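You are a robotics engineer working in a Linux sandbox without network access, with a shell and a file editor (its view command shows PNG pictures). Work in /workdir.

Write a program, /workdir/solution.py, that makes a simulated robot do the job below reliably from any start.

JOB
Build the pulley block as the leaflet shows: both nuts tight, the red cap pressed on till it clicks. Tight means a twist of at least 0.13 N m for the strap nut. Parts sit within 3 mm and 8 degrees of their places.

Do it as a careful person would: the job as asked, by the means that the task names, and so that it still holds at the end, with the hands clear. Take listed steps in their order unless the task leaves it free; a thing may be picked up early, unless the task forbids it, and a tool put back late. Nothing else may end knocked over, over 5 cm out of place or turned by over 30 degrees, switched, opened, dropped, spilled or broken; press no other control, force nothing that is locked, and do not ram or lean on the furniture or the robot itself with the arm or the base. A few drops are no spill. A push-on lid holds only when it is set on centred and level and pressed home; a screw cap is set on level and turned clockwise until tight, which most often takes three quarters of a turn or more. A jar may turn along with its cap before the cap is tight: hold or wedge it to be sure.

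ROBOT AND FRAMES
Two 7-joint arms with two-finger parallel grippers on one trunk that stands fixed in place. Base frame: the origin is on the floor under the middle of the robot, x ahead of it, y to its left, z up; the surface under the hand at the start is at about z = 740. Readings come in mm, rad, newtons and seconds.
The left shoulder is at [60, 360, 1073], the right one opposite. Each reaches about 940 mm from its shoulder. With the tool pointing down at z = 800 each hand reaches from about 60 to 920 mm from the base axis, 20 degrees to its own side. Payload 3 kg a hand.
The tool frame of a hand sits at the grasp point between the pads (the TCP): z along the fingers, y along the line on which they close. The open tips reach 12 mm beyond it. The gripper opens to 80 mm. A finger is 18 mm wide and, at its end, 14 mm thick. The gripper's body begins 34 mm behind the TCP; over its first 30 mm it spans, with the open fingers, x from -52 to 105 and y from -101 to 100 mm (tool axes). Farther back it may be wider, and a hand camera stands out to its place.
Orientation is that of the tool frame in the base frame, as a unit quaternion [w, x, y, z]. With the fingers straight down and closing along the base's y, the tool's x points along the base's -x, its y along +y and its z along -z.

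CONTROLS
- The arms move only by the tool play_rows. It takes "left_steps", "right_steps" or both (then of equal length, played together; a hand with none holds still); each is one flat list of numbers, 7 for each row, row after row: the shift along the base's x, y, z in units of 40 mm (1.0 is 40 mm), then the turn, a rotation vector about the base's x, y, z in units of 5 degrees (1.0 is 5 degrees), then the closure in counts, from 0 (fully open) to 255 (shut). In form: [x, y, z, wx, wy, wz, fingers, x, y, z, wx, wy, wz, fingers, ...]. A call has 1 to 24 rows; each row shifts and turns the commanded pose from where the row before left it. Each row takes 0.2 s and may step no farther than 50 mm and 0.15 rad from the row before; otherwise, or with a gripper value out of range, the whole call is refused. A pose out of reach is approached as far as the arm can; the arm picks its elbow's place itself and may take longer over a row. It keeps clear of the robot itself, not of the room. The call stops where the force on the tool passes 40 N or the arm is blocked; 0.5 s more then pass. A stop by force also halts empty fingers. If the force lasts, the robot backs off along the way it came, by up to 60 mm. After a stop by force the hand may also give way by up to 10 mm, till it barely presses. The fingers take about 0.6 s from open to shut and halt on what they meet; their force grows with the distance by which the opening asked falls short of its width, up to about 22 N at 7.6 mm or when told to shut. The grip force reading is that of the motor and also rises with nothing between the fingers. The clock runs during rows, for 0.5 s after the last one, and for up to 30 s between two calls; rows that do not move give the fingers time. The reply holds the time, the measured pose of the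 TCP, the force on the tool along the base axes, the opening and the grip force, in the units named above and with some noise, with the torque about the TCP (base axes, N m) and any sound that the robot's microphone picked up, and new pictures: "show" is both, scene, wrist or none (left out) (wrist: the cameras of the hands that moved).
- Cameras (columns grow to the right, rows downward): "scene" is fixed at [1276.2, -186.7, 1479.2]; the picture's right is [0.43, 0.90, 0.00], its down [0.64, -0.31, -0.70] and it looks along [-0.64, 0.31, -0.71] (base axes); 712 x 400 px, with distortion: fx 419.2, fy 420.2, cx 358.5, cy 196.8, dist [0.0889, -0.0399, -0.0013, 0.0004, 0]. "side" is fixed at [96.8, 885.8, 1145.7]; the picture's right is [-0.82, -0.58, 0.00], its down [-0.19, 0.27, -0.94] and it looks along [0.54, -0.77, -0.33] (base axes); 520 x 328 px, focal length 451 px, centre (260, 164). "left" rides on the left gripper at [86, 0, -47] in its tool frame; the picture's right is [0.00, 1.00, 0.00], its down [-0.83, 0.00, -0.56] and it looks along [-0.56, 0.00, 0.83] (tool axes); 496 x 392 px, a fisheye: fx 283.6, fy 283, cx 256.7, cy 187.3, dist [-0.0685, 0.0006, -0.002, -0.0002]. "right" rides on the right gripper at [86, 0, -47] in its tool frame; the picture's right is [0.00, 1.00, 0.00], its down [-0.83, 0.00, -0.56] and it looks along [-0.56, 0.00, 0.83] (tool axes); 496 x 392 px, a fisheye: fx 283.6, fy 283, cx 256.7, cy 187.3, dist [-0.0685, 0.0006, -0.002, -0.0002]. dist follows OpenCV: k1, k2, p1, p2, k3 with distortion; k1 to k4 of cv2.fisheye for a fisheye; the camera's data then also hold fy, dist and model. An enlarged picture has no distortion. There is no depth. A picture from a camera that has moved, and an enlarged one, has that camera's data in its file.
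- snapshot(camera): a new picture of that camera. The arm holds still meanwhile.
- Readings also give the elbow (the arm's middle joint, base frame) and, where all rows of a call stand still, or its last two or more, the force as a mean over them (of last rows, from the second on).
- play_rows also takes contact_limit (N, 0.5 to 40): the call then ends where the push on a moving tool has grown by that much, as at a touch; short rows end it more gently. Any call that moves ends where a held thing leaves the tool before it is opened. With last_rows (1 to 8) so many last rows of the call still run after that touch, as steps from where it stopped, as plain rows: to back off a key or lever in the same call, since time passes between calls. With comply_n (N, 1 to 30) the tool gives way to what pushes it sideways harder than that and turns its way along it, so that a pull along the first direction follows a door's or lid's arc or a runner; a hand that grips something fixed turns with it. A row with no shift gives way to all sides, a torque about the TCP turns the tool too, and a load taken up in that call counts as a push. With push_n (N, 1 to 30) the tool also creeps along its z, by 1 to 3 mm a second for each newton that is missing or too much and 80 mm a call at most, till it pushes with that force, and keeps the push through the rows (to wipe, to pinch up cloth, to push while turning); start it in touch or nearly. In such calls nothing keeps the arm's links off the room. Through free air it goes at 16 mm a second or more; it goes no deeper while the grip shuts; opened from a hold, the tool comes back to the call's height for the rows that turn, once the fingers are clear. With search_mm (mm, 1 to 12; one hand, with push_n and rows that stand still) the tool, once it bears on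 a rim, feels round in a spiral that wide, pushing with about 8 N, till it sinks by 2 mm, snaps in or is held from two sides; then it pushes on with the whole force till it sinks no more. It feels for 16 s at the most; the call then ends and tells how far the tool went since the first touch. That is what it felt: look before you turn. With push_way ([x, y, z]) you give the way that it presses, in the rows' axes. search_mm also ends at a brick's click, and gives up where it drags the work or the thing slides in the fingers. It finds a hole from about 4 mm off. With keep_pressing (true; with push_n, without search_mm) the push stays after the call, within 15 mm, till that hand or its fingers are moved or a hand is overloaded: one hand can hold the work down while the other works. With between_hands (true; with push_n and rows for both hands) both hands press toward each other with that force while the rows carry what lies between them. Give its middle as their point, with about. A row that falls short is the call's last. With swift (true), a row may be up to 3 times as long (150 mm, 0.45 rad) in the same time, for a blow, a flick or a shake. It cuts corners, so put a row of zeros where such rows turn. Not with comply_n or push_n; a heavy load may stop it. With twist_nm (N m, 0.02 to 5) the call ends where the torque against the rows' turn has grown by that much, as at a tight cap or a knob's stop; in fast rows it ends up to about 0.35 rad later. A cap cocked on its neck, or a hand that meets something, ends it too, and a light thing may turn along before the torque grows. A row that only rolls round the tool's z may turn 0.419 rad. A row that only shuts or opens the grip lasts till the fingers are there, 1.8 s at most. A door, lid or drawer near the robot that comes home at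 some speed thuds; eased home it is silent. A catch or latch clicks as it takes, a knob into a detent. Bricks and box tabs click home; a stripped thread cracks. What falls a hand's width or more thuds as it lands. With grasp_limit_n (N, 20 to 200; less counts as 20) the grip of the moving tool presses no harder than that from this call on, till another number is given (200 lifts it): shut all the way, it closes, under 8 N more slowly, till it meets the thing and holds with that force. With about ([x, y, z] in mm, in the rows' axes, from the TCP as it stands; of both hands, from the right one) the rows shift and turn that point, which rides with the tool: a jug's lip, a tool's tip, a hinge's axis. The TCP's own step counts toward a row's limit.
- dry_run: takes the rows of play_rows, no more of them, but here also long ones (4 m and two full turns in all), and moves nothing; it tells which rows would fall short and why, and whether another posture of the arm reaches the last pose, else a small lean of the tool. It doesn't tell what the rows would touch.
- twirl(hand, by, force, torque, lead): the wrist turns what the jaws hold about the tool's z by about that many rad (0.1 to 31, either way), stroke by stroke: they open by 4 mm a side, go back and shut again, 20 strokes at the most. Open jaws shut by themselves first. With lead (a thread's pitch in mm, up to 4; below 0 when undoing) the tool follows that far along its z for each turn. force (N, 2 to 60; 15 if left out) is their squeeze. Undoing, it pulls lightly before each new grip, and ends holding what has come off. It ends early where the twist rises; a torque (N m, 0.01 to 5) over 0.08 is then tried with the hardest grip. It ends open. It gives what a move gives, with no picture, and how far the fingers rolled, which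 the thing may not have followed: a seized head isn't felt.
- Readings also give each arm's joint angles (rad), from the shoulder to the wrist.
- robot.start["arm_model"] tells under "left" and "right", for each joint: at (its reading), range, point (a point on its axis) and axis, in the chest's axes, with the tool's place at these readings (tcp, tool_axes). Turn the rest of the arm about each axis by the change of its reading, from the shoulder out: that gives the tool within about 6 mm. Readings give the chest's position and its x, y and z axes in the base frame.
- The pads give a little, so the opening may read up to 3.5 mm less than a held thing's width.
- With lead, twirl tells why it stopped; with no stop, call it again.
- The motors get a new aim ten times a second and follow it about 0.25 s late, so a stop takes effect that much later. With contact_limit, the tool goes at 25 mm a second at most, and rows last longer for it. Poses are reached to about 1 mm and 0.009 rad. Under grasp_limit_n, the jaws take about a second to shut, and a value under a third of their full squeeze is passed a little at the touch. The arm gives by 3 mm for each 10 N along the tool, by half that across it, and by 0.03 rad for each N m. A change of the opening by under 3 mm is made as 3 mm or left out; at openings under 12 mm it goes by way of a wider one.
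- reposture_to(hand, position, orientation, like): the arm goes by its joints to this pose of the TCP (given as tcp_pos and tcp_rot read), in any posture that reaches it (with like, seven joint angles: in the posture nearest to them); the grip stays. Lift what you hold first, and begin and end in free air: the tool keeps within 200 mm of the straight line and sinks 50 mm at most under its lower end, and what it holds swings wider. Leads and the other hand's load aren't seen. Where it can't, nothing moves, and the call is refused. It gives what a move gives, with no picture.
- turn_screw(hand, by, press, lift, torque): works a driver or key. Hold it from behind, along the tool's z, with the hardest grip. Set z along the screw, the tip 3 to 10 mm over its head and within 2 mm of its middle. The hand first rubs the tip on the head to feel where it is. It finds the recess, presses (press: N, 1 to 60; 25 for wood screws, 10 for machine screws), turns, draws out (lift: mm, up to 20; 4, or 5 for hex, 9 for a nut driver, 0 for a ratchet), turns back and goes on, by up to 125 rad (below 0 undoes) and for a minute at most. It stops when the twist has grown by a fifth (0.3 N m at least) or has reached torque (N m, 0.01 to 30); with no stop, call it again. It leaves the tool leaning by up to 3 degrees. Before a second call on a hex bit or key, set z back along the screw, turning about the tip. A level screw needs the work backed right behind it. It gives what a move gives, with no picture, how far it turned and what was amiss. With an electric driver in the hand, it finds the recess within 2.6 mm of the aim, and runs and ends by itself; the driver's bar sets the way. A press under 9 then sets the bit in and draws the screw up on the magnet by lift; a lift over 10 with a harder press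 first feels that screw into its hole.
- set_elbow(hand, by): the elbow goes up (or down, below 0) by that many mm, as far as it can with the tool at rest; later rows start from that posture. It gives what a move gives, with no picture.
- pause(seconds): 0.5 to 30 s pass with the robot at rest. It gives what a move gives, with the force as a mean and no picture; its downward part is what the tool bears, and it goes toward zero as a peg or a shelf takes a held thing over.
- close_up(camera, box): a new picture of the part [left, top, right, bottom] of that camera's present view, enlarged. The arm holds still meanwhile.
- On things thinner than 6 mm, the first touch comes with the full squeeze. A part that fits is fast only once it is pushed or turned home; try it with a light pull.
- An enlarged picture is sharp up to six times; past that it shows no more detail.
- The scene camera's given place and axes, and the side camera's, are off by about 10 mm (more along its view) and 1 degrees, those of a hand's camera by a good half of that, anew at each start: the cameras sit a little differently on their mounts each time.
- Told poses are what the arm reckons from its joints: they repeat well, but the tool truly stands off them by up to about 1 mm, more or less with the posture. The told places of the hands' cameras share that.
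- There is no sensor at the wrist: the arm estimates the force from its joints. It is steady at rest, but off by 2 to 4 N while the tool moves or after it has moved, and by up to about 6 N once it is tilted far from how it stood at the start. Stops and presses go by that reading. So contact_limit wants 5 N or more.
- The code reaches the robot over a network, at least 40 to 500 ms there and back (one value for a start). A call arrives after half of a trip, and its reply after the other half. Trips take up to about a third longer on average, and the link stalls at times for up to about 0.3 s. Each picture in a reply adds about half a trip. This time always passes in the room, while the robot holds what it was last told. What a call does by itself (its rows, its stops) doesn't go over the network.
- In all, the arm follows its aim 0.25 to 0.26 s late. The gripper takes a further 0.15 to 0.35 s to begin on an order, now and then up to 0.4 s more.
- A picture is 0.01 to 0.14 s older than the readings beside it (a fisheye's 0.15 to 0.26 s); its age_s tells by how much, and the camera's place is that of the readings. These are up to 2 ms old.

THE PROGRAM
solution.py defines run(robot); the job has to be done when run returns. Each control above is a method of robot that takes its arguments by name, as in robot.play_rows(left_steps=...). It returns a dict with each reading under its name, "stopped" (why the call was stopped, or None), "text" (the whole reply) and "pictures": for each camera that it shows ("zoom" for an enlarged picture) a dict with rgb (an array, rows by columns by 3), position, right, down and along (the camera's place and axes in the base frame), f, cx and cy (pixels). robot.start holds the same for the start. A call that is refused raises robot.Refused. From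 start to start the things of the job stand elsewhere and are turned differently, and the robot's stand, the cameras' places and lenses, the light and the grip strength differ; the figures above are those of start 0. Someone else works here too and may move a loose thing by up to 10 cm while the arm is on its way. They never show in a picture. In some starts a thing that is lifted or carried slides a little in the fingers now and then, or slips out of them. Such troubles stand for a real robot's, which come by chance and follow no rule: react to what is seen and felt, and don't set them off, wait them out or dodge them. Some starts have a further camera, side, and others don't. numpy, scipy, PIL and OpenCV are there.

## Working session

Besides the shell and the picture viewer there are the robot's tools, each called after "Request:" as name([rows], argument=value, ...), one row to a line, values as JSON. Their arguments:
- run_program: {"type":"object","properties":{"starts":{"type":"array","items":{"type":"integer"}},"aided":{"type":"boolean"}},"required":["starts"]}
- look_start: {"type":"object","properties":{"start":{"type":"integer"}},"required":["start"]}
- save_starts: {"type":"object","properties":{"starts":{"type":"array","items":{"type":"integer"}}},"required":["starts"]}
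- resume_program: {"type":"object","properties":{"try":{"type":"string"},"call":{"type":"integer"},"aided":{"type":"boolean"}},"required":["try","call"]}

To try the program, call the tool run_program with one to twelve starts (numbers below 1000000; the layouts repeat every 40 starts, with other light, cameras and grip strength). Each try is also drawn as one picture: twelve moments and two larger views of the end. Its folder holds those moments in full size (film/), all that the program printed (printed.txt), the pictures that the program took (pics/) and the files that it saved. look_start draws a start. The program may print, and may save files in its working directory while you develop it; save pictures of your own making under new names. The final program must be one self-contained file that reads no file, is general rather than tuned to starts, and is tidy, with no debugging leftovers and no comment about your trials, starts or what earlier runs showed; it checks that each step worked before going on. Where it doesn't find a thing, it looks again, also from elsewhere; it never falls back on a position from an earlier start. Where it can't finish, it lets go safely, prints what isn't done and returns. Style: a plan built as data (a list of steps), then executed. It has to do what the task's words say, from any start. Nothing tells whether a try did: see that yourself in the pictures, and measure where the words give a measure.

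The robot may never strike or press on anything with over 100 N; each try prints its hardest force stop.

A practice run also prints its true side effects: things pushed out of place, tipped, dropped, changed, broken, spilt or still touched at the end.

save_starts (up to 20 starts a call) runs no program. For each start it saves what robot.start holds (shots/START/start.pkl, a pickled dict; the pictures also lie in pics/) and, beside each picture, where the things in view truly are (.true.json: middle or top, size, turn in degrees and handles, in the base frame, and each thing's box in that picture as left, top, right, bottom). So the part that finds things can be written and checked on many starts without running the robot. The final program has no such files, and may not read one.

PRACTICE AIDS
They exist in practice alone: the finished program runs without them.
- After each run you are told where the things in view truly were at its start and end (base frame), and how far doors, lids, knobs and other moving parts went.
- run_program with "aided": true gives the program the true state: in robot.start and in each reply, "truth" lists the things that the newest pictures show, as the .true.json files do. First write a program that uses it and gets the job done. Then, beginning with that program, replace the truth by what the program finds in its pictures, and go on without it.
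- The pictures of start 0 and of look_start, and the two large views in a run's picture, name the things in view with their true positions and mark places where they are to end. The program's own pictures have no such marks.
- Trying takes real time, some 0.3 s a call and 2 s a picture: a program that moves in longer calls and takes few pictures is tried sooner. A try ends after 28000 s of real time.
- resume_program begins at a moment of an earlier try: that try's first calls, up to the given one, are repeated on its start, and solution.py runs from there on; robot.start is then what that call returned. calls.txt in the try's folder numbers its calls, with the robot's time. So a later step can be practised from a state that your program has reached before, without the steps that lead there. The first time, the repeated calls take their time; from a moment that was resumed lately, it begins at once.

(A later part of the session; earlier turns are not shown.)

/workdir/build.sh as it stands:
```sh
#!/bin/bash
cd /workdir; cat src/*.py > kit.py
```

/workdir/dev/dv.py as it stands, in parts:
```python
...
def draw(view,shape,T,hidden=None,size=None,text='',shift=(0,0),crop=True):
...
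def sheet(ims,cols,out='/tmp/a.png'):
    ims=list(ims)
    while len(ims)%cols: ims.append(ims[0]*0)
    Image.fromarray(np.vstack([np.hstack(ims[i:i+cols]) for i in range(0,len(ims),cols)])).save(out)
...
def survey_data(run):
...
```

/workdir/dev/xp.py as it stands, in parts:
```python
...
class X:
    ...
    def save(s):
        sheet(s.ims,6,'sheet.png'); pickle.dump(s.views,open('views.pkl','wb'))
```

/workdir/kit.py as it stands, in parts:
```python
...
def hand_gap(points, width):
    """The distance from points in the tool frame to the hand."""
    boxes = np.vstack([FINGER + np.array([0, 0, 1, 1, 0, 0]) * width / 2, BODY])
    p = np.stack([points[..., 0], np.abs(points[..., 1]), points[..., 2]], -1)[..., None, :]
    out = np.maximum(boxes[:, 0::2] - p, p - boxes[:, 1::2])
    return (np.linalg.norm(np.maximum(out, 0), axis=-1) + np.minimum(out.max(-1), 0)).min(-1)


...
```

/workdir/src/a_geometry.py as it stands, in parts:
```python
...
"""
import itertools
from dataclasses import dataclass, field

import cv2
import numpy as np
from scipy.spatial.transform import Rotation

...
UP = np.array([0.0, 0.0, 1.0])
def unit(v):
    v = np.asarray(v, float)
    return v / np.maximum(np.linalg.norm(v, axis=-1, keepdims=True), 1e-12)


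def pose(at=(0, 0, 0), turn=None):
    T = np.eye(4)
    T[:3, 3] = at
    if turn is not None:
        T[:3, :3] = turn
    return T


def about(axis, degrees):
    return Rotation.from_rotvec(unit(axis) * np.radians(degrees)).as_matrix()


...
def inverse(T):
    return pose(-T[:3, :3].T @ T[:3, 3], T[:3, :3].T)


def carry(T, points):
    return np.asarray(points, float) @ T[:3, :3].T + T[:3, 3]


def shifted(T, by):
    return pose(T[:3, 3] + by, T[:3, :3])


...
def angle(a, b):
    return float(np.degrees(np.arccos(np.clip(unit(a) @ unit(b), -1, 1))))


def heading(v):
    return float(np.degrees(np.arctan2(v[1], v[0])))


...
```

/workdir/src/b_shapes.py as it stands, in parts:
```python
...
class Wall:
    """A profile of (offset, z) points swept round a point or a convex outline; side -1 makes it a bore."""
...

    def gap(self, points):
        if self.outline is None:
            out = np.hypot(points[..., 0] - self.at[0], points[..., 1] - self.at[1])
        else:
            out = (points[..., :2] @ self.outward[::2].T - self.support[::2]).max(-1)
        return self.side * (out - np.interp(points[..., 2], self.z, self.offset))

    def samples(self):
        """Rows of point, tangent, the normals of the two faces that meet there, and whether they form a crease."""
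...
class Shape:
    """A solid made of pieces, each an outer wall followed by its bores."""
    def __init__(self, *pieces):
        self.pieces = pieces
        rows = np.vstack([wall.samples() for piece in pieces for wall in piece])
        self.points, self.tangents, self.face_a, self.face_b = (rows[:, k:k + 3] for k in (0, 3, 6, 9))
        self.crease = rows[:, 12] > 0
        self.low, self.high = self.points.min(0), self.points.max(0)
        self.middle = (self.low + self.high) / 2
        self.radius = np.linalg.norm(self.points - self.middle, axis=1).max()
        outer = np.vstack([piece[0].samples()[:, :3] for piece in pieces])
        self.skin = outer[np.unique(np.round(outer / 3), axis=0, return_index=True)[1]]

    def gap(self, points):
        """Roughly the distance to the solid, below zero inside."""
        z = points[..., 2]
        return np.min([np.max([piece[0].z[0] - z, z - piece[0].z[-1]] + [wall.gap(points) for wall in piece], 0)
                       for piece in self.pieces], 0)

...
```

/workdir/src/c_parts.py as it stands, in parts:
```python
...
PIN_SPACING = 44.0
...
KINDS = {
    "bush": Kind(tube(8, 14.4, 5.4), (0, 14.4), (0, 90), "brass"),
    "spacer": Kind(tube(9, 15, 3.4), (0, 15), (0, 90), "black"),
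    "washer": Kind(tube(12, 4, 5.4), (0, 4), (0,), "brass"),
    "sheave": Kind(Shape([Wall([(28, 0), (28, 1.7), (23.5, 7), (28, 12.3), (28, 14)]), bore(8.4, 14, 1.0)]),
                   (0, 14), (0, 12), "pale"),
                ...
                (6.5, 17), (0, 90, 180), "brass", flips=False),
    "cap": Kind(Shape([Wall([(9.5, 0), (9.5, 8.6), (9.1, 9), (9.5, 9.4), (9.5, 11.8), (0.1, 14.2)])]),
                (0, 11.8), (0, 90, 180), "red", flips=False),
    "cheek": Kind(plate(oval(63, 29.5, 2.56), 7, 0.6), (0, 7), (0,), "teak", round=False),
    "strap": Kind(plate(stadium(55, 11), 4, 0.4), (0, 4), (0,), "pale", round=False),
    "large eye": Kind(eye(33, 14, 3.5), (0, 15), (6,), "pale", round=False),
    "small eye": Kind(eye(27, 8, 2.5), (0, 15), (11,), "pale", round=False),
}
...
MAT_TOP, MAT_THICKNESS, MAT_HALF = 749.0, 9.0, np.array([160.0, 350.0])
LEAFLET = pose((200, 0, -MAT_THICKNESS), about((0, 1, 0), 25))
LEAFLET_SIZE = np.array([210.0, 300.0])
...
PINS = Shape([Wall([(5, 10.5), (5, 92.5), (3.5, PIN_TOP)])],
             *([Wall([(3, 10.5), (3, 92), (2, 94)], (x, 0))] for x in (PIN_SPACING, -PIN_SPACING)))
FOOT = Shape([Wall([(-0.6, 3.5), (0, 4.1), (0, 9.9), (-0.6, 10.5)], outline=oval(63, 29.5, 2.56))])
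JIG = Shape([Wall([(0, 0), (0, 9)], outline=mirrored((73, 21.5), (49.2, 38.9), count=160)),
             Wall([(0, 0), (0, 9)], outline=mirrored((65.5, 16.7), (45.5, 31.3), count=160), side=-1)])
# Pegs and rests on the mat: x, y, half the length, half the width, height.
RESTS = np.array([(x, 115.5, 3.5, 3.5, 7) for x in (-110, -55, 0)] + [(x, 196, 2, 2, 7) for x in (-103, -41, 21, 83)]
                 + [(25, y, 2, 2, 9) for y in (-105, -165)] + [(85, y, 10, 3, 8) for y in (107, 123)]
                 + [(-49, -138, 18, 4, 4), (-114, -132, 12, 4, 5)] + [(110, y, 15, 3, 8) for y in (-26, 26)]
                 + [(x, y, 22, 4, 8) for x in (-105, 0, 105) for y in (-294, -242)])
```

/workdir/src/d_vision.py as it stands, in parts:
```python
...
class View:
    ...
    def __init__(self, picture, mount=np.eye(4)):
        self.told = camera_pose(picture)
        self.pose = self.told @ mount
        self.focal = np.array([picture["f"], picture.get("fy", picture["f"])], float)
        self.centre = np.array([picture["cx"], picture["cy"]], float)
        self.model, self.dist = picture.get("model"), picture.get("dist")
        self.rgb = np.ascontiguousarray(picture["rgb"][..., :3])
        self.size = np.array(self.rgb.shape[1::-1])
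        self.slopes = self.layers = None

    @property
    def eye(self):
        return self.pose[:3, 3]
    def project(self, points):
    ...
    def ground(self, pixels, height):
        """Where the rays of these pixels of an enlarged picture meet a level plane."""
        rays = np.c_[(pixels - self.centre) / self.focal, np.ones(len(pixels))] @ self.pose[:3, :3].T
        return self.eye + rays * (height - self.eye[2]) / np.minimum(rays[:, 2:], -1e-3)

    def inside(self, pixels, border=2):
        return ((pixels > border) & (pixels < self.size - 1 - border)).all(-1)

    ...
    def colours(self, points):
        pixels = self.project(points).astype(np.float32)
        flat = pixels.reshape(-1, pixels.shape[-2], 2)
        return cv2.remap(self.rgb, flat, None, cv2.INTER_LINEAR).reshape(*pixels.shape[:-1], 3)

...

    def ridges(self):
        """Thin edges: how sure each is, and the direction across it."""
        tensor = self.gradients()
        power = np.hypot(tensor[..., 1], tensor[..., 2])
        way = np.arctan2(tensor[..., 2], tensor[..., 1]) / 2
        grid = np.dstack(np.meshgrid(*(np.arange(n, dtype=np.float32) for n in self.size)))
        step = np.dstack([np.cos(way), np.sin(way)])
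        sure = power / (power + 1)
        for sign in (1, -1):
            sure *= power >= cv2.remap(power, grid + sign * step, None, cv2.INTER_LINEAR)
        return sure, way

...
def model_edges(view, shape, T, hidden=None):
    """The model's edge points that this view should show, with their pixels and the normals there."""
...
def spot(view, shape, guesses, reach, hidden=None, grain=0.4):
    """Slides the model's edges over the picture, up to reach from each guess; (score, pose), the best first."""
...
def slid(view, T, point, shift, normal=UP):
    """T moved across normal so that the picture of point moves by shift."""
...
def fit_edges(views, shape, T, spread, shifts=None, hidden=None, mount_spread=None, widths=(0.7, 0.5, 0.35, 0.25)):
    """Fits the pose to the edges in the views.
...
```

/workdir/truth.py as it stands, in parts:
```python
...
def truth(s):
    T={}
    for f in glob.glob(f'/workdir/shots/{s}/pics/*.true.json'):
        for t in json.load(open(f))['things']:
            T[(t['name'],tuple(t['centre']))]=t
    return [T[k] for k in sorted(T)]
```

View /tmp/a.png

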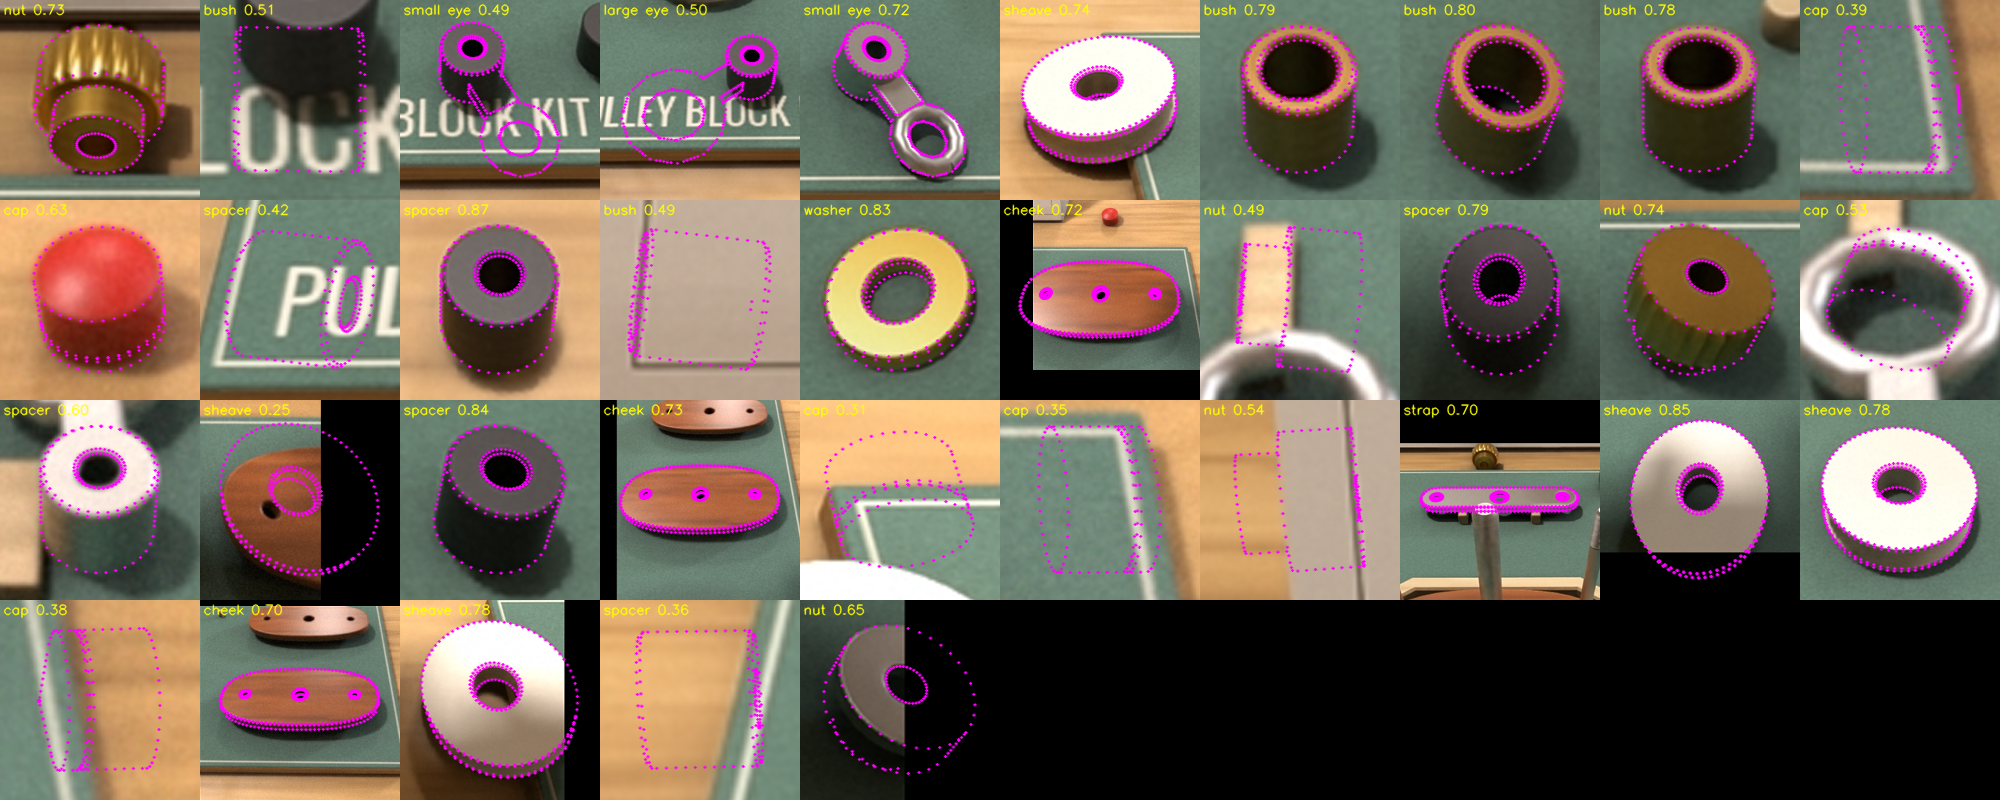

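```bash
cd /workdir; python3 - <<'E'
s=open('src/b_shapes.py').read()
old=s[s.index("        outer = np.vstack"):s.index("    def gap(self, points):\n        \"\"\"Roughly")]
s=s.replace(old,'''        outer = [piece[0].samples()[:, :3] for piece in pieces]
        self.hulls = [points[ConvexHull(points).vertices] for points in outer]
        outer = np.vstack(outer)
        self.skin = outer[np.unique(np.round(outer / 3), axis=0, return_index=True)[1]]

''')
open('src/b_shapes.py','w').write(s)
s=open('src/a_geometry.py').read()
s=s.replace("from scipy.spatial.transform","from scipy.spatial import ConvexHull\nfrom scipy.spatial.transform")
open('src/a_geometry.py','w').write(s)
s=open('src/c_parts.py').read()
s=s.replace('''(9.5, 11.8), (0.1, 14.2)])]),
                (0, 11.8)''','''(9.5, 11.8), (0.1, 14.2)]),
                       Wall([(5, 0), (5, 10), (0.1, 10.01)], side=-1)]), (0, 11.8)''')
s=s.replace('(0, 15), (6,)','(0, 15), (-2, 6)').replace('(0, 15), (11,)','(0, 15), (0, 11)')
s=s.replace('''# Pegs and rests''','''STAND = Shape(*PINS.pieces, *FOOT.pieces, *JIG.pieces)
QUARTER = pose(turn=about(UP, 90))
# Pegs and rests''')
s+='''

# ---------------------------------------------------------------- the plan


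@dataclass(frozen=True)
class Step:
    """A part goes on a pin, with its underside at the height seat and its x turned by heading from that of the base."""
    action: str
    name: str
    pin: float
    seat: float
    heading: float = 0.0

    @property
    def place(self):
        return pose((self.pin, 0, self.seat), about(UP, self.heading))


LEFT, CENTRE, RIGHT = PIN_SPACING, 0.0, -PIN_SPACING
PLAN = [
    Step("thread", "bush", CENTRE, 10.5),
    Step("thread", "sheave", CENTRE, 10.5),
    Step("thread", "spacer", LEFT, 10.5),
    Step("thread", "spacer", RIGHT, 10.5),
    Step("thread", "cheek", CENTRE, 25.5),
    Step("thread", "bush", CENTRE, 32.5),
    Step("thread", "sheave", CENTRE, 32.5),
    Step("thread", "small eye", LEFT, 32.5),
    Step("thread", "large eye", RIGHT, 32.5, heading=180),
    Step("thread", "cheek", CENTRE, 47.5),
    Step("thread", "bush", CENTRE, 54.5),
    Step("thread", "sheave", CENTRE, 54.5),
    Step("thread", "spacer", LEFT, 54.5),
    Step("thread", "spacer", RIGHT, 54.5),
    Step("thread", "cheek", CENTRE, 69.5),
    Step("thread", "strap", CENTRE, 76.5),
    Step("screw", "nut", LEFT, 80.5),
    Step("screw", "nut", RIGHT, 80.5),
    Step("thread", "washer", CENTRE, 80.5),
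    Step("press", "cap", CENTRE, 85.5),
]


'''
open('src/c_parts.py','w').write(s)
E
cat > src/f_bench.py <<'E'

# ---------------------------------------------------------------- the bench

KNOWN = np.array([[-195.0, -500.0], [195.0, 530.0]])  # the part of the table that is searched, in the mat's frame


@dataclass(eq=False)
class Part:
    name: str
    pose: np.ndarray

    @property
    def kind(self):
        return KINDS[self.name]

    @property
    def shape(self):
        return self.kind.shape

    @property
    def middle(self):
        return carry(self.pose, self.shape.middle)

    @property
    def tilt(self):
        return angle(UP, self.pose[:3, 2])

    def plain(self):
        """The same part with its frame turned, as far as its symmetry allows, to z up and y level."""
        R = self.pose[:3, :3]
        if self.kind.flips and R[2, 2] < 0:
            R = R @ about((1, 0, 0), 180)
        if self.kind.round:
            tilt = angle(UP, R[:, 2])
            R = about(UP, heading(R[:, 2]) if 3 < tilt < 177 else 0) @ about((0, 1, 0), tilt)
        return Part(self.name, pose(self.middle - R @ self.shape.middle, R))


class Bench:
    """What is known of the things on the table."""

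    def __init__(self, mat):
        self.mat, self.base = mat, mat @ QUARTER
        self.loose, self.built = [], []

    def missing(self):
        wanted = Counter(step.name for step in PLAN[len(self.built):])
        return wanted - Counter(part.name for part in self.loose)

    def stack(self, steps=None):
        placed = [(KINDS[step.name].shape, self.base @ step.place) for step in (self.built if steps is None else steps)]
        return [(JIG, self.mat @ QUARTER), (FOOT, self.base), (PINS, self.base), *placed]

    def solids(self, without=()):
        return self.stack() + [(part.shape, part.pose) for part in self.loose if part not in without]

    def hulls(self, solids):
        """Convex bunches of points for the rests and these solids."""
        rests = [carry(self.mat, list(itertools.product((x - a, x + a), (y - b, y + b), (0, height))))
                 for x, y, a, b, height in RESTS]
        return rests + [carry(T, hull) for shape, T in solids for hull in shape.hulls]

    def floor(self, points):
        """The height of the mat or the table under these points."""
        beside = (np.abs(carry(inverse(self.mat), points)[..., :2]) > MAT_HALF).any(-1)
        return MAT_TOP - MAT_THICKNESS * beside


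def occluder(solids, arm=None):
    """A test for the points that these solids, or the hand of this arm, hide from a view."""
    steps = np.r_[0.3, 1, 2, 3.5, 5:110:2.5][:, None]
    tool, width = (inverse(arm.tool), arm.width) if arm else (None, None)

    def hidden(view, points):
        rays = points[:, None] + unit(view.eye - points)[:, None] * steps
        hit = np.zeros(rays.shape[:2], bool)
        for shape, T in solids:
            local = carry(inverse(T), rays)
            near = ((local > shape.low) & (local < shape.high)).all(-1)
            hit[near] |= shape.gap(local[near]) < -0.1
        if arm:
            local = carry(tool, rays)
            near = (np.abs(local[..., 0]) < 25) & (local[..., 2] < 14)
            hit[near] |= hand_gap(local[near], width) < 1
        return hit.any(1)

    return hidden

E
cat > src/g_finding.py <<'E'

# ---------------------------------------------------------------- finding things

SURE = 0.6  # the score from which a part counts as recognised


def greenness(colours):
    logs = np.log(colours.astype(np.float32) + 10)
    return logs[..., 1] - logs[..., 0]


def find_mat(views):
    """The pose of the mat, and how well a green patch of its size fills it (1 at best)."""
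    cell, best = 5.0, (None, -1.0)
    flat = np.dstack(np.meshgrid(np.arange(150, 1250, cell), np.arange(-800, 800, cell), 0)).reshape(320, -1, 3)
    for yaw in np.arange(-30, 31, 1.5):
        grid = carry(pose((0, 0, MAT_TOP), about(UP, yaw)), flat)
        green = [np.where(view.inside(view.project(grid)), np.clip(8 * greenness(view.colours(grid)), -1, 1), np.nan)
                 for view in views]
        filled = cv2.blur(np.nan_to_num(np.fmax.reduce(green)), tuple(int(2 * half / cell) for half in MAT_HALF))
        at = np.unravel_index(filled.argmax(), filled.shape)
        best = max(best, (pose(grid[at], about(UP, yaw)), float(filled[at])), key=lambda item: item[1])
    return best


def silhouette(view, hulls):
    mask = np.zeros(view.size[::-1], np.uint8)
    for hull in hulls:
        pixels = view.project(hull)
        if view.inside(pixels, -100).any():
            outline = cv2.convexHull(np.clip(pixels, -2000, 2000).astype(np.int32))
            cv2.fillConvexPoly(mask, outline, 1)
            cv2.polylines(mask, [outline], True, 1, int(3 * view.scale(hull.mean(0))) + 1)
    return mask > 0


def knots(view, bench):
    """Where edges of all directions crowd that no known thing explains: (strength, view, pixel)."""
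    scale = view.scale(view.ground(view.size[None] / 2, MAT_TOP)[0])
    sure, way = view.ridges()
    bare = cv2.erode(np.uint8(cv2.GaussianBlur(greenness(view.rgb), (0, 0), 1) > 0.1), np.ones((5, 5))) > 0
    sure = sure * ((sure > 0.35) & ~bare & ~silhouette(view, bench.hulls(bench.solids())))
    spread = cv2.GaussianBlur(np.dstack([sure, sure * np.cos(2 * way), sure * np.sin(2 * way)]), (0, 0), 5 * scale)
    crowd = scale * (spread[..., 0] - np.hypot(spread[..., 1], spread[..., 2]))
    pixels = np.argwhere((crowd > 0.08) & (crowd >= cv2.dilate(crowd, np.ones((21, 21)))))[:, ::-1]
    x, y = carry(inverse(bench.mat), view.ground(pixels, MAT_TOP))[:, :2].T
    on_leaflet = (x > LEAFLET[0, 3] + 5) & (np.abs(y) < LEAFLET_SIZE[0] + 0.25 * (x - LEAFLET[0, 3]) + 15)
    margin = np.minimum(pixels, view.size - pixels).min(1) / scale
    keep = (margin > 8) & (x > KNOWN[0, 0] - 20) & ~on_leaflet
    view.forget()
    return [(crowd[pixel[1], pixel[0]] * min(1, room / 40), view, pixel) for pixel, room in zip(pixels[keep], margin[keep])]


def resting_poses(kind, point, floor):
    """The ways in which a part may lie with its middle over point."""
    poses = []
    for tilt in kind.rests:
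        step = 10 if tilt == 90 or not kind.round else 45 if tilt % 180 else 360
        for yaw in range(0, 180 if kind.flips and tilt % 90 == 0 and not kind.shape.middle[0] > 1 else 360, step):
            R = about(UP, yaw) @ about((0, 1, 0), tilt)
            poses.append(pose([*(point - R @ kind.shape.middle)[:2], floor - (kind.shape.skin @ R[2]).min()], R))
    return poses


def colour_fits(view, part):
    inner = part.shape.skin + 0.12 * (part.shape.middle - part.shape.skin)
    red, green, blue = np.median(view.colours(carry(part.pose, inner)[None])[0], 0) + 5
    return {"red": red > 1.8 * green,
            "teak": 1.1 * green < red < 2.4 * green,
            "brass": blue < 0.85 * red and 0.9 * green < red < 2.1 * green,
            "pale": blue > 0.55 * red and 0.8 * green < red < 1.45 * green,
            "black": blue > 0.5 * red and red < 1.6 * green and green < 130}[part.kind.colour]


def grounded(view, part, bench):
    """A part's distance is the least sure thing in one view, so one that all but rests on the floor is put on it."""
    skin = carry(part.pose, part.shape.skin)
    sight = unit(part.middle - view.eye)
    for slide in np.arange(7, -7, -0.25):
        moved = skin + slide * sight
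        if (moved[:, 2] - bench.floor(moved)).min() > -0.15:
            return part if slide == 7 else Part(part.name, shifted(part.pose, slide * sight))
    return part


def identify(view, pixel, bench, names):
    """The part that best explains the edges round this pixel, and its score."""
    floor = float(bench.floor(view.ground(pixel[None], MAT_TOP + 7)[0]))
    point, found = view.ground(pixel[None], floor + 7)[0], []
    for name in names:
        shape = KINDS[name].shape
        grain = shape.radius / 25
        score, T, shift = spot(view, shape, resting_poses(KINDS[name], point, floor), shape.radius + 2, grain=grain)[0]
        if score > 0.3:
            widths = [width for width in (2, 1.4, 1, 0.7, 0.5, 0.35) if width < 1.2 * grain + 0.3]
            fit = fit_edges([view], shape, slid(view, T, carry(T, shape.middle), shift), [3, 3, 4, 4, 4, 8], widths=widths)
            part = Part(name, fit.pose)
            shown = view.inside(model_edges(view, shape, fit.pose)[1]).mean()
            found.append((0.35 + shown * (fit.support - 0.35) - 0.25 * (not colour_fits(view, part)), part))
    # A part of a larger thing may look like a small one, so among the sure ones the larger wins.
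    return max(found, key=lambda item: item[0] + (item[0] > SURE) * item[1].shape.radius / 100, default=(0, None))


def recognise(views, bench):
    """Adds the missing parts that the views show to the bench; returns the places of what stays unexplained."""
    queue = sorted((knot for view in views for knot in knots(view, bench)), key=lambda knot: -knot[0])
    doubts, last = [], views[0]
    while queue and bench.missing():
        _, view, pixel = queue.pop(0)
        point = view.ground(pixel[None], MAT_TOP + 3)[0]
        near = [other for _, place, other in doubts if np.linalg.norm(point - place) < 18]
        if view in near or len(near) > 1:
            continue
        if view is not last:
            last.forget()
        last, (score, part) = view, identify(view, pixel, bench, {step.name for step in PLAN[len(bench.built):]})
        part = part and grounded(view, part, bench).plain()
        if score > SURE and part.name in bench.missing() and not any(overlap(part, other) for other in bench.loose):
            bench.loose.append(part)
            hulls = [carry(part.pose, hull) for hull in part.shape.hulls]
            masks = {other: silhouette(other, hulls) for other in views}
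            queue = [knot for knot in [(0, view, pixel)] + queue if not masks[knot[1]][knot[2][1], knot[2][0]]]
        else:
            doubts.append((score, point, view))
    taken = [part.middle for part in bench.loose]
    return [point for _, point, _ in sorted(doubts, key=lambda doubt: -doubt[0])
            if all(np.linalg.norm(point - middle) > 12 for middle in taken)]


def overlap(a, b):
    return min(one.shape.gap(carry(inverse(one.pose) @ other.pose, other.shape.skin)).min()
               for one, other in ((a, b), (b, a))) < -2.5 or np.linalg.norm(a.middle - b.middle) < 10

E
python3 - <<'E'
s=open('/workdir/src/d_vision.py').read()
s=s.replace('''    def ridges(self):''','''    def forget(self):
        self.slopes = self.layers = None

    def ridges(self):''').replace("        self.slopes = self.layers = None\n\n    @property\n    def eye","        self.forget()\n\n    @property\n    def eye")
open('/workdir/src/d_vision.py','w').write(s)
s=open('/workdir/src/a_geometry.py').read()
s=s.replace("import itertools\n","import itertools\nfrom collections import Counter\n")
open('/workdir/src/a_geometry.py','w').write(s)
E
./build.sh
cat > dev/rec1.py <<'E'
from dv import *
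import sys,time,kit,os
from truth import truth
NAME={'bronze bush':'bush','black spacer':'spacer','white sheave':'sheave','teak cheek':'cheek','steel strap':'strap','small becket eye':'small eye','large head eye':'large eye'}
real=kit.identify
for run in sys.argv[1:]:
    tiles,mat=survey_data(run); b=Bench(mat); log=[]
    def ident(v,px,bench,names):
        r=real(v,px,bench,names); log.append((v,px,*r)); return r
    kit.identify=ident; t=time.time(); rest=recognise(tiles,b); t=time.time()-t
    s=int(run.split('start')[1]); errs=[]
    for x in truth(s):
        if x['name'] not in NAME: continue
        d=[(np.linalg.norm(p.middle-x['centre']),p) for p in b.loose if p.name==NAME[x['name']]]
        d,p=min(d,key=lambda a:a[0],default=(99,None))
        if d>3.5 or abs(min(x['tilt'],180-x['tilt'])-p.tilt)>4: errs.append((x['name'],x['centre'],x['tilt'],p and (p.middle-x['centre'],round(p.tilt))))
    acc=[l for l in log if l[3] and any(np.linalg.norm(l[3].middle-p.middle)<8 and p.name==l[3].name for p in b.loose)]; rej=[l for l in log if not any(l is a for a in acc)]
    print(s,'%d seeds %.0fs'%(len(log),t),dict(b.missing()),'low',sorted((round(float(l[2]),2),l[3].name) for l in acc)[:3],'rej',sorted((round(float(l[2]),2),l[3].name) for l in rej if l[3])[-2:],errs)
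    print('    ',[(p.name,*(p.middle-mat[:3,3]).round().astype(int).tolist(),round(p.tilt)) for p in b.loose if p.name in('nut','cap','washer')],flush=True)
    pickle.dump((mat,[(p.name,p.pose) for p in b.loose]),open(f'/workdir/dev/lay_{s}.pkl','wb'))
    sheet([draw(l[0],l[3].shape,l[3].pose,size=160,text='%s %.2f'%(l[3].name,l[2])) for l in log if l[3] and l[2]>.45],12,f'/tmp/rec_{s}.png')
E
export OMP_NUM_THREADS=1; R=$(ls runs | grep '^01[89]'); ./py dev/rec1.py $(echo $R | cut -d' ' -f1-7) > /tmp/o1 2>&1 & ./py dev/rec1.py $(echo $R | cut -d' ' -f8-) > /tmp/o2 2>&1; wait; cat /tmp/o1 /tmp/o2
```

```text
0 44 seeds 37s {} low [(0.54, 'washer'), (0.6, 'sheave'), (0.62, 'sheave')] rej [(0.49, 'sheave'), (0.53, 'nut')] []
     [('nut', 175, -290, 0, 2), ('cap', 147, -172, 7, 0), ('nut', 61, 34, 9, 3), ('washer', -148, 44, 2, 1)]
3 53 seeds 45s {'cap': 1} low [(0.63, 'sheave'), (0.68, 'sheave'), (0.68, 'sheave')] rej [(0.59, 'cap'), (0.67, 'spacer')] []
     [('washer', 148, 223, 2, 1), ('nut', 79, -170, 9, 3), ('nut', 23, -155, 9, 7)]
1 41 seeds 35s {} low [(0.56, 'spacer'), (0.56, 'spacer'), (0.56, 'strap')] rej [(0.47, 'nut'), (0.48, 'large eye')] []
     [('cap', 175, 76, 1, 88), ('washer', -145, 34, 2, 1), ('nut', 96, -171, 9, 2), ('nut', -34, -170, 9, 2)]
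11 48 seeds 41s {} low [(0.53, 'cap'), (0.54, 'spacer'), (0.65, 'cap')] rej [(0.49, 'small eye'), (0.58, 'nut')] []
     [('washer', 79, 151, 3, 5), ('nut', -59, -83, 9, 2), ('nut', -59, -35, 9, 2), ('cap', 63, -139, 7, 1)]
12 51 seeds 42s {'large eye': 1, 'cap': 1} low [(0.66, 'sheave'), (0.69, 'sheave'), (0.7, 'cheek')] rej [(0.55, 'cap'), (0.57, 'large eye')] [('large head eye', [623.0, -93.0, 756.0], 0, None)]
     [('nut', 171, 14, 2, 91), ('washer', 131, 167, 2, 2), ('nut', 132, -83, 9, 4)]
16 34 seeds 29s {} low [(0.61, 'bush'), (0.61, 'strap'), (0.62, 'cap')] rej [(0.51, 'bush'), (0.61, 'bush')] []
     [('nut', -113, 63, 9, 2), ('nut', 91, -149, 9, 3), ('cap', 151, 88, 7, 1), ('washer', 111, 174, 2, 0)]
22 50 seeds 43s {'nut': 1, 'cap': 1} low [(0.49, 'sheave'), (0.6, 'large eye'), (0.61, 'sheave')] rej [(0.55, 'cap'), (0.56, 'cap')] [('white sheave', [731.0, 215.0, 756.0], 0, (array([-1.11,  1.62,  5.83]), 13))]
     [('washer', -45, 132, 2, 1), ('nut', -122, -172, 9, 3)]
23 44 seeds 35s {} low [(0.6, 'spacer'), (0.64, 'sheave'), (0.64, 'small eye')] rej [(0.51, 'nut'), (0.52, 'nut')] []
     [('cap', 145, -29, 7, 1), ('nut', 224, -267, 0, 2), ('washer', 127, 116, 2, 1), ('nut', 52, -99, 9, 3)]
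26 53 seeds 43s {'spacer': 1, 'cap': 1} low [(0.61, 'large eye'), (0.63, 'sheave'), (0.65, 'spacer')] rej [(0.56, 'nut'), (0.78, 'bush')] [('black spacer', [474.0, 424.0, 748.0], 90, (array([  75.06, -142.92,    8.74]), 2)), ('bronze bush', [473.0, 1.0, 756.0], 0, (array([174.77, 147.85,   0.4 ]), 1)), ('teak cheek', [720.0, -218.0, 760.0], 0, (array([ 2.54,  1.67, -6.87]), 1)), ('white sheave', [538.0, 468.0, 747.0], 0, (array([0.79, 0.74, 6.05]), 13))]
     [('washer', -96, 168, 2, 1), ('nut', -26, -114, 9, 1), ('nut', 57, -53, 9, 2)]
30 46 seeds 40s {'cap': 1} low [(0.63, 'sheave'), (0.66, 'sheave'), (0.67, 'large eye')] rej [(0.52, 'nut'), (0.54, 'cap')] [('black spacer', [650.0, 432.0, 747.0], 0, (array([-3.74,  1.21,  0.75]), 2)), ('black spacer', [778.0, 415.0, 748.0], 90, (array([-3.85,  2.97,  1.14]), 88)), ('large head eye', [610.0, 112.0, 755.0], 6, (array([-5.62, -1.37,  0.77]), 7)), ('teak cheek', [820.0, -218.0, 760.0], 0, (array([ 2.55,  0.31, -6.73]), 1)), ('white sheave', [791.0, 337.0, 756.0], 0, (array([-1.56,  0.47,  2.16]), 4))]
     [('washer', 46, 101, 2, 2), ('nut', -74, -58, 9, 3), ('nut', 67, 37, 9, 3)]
31 52 seeds 43s {'nut': 1} low [(0.54, 'sheave'), (0.66, 'cap'), (0.71, 'large eye')] rej [(0.55, 'nut'), (0.56, 'bush')] []
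     [('nut', 173, -288, 2, 91), ('cap', 137, -104, 7, 1), ('washer', 91, 156, 2, 2)]
4 54 seeds 46s {} low [(0.53, 'cap'), (0.54, 'sheave'), (0.59, 'cap')] rej [(0.5, 'nut'), (0.56, 'nut')] [('black spacer', [697.0, 349.0, 756.0], 0, (array([ 7.69,  2.9 , -4.49]), 0))]
     [('nut', 172, -114, 2, 90), ('washer', 149, 124, 2, 1), ('nut', -104, -29, 9, 3), ('cap', -59, -77, 7, 2)]
6 48 seeds 41s {'cap': 1} low [(0.6, 'bush'), (0.6, 'sheave'), (0.61, 'sheave')] rej [(0.52, 'nut'), (0.6, 'cap')] []
     [('washer', -51, 142, 2, 1), ('nut', 148, -11, 9, 2), ('nut', 195, -296, 0, 2)]
8 36 seeds 30s {} low [(0.62, 'sheave'), (0.65, 'cap'), (0.66, 'small eye')] rej [(0.51, 'nut'), (0.54, 'nut')] [('teak cheek', [720.0, -218.0, 760.0], 0, (array([ 1.81,  2.41, -6.78]), 1)), ('white sheave', [544.0, 322.0, 756.0], 0, (array([-1.14,  1.39,  3.18]), 7))]
     [('cap', 175, -164, 1, 87), ('washer', 113, 157, 2, 1), ('nut', 196, -262, 0, 2), ('nut', 123, -134, 9, 2)]
```

```bash
cd /workdir; ./py - <<'E'
from PIL import Image
ims=[Image.open(f'/tmp/rec_{s}.png') for s in (26,22,30,31)]
W=Image.new('RGB',(1920,sum(i.height for i in ims))); y=0
for i in ims: W.paste(i,(0,y)); y+=i.height
W.save('/tmp/a.png'); print(W.size)
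E
```

```text
(1920, 1920)
```

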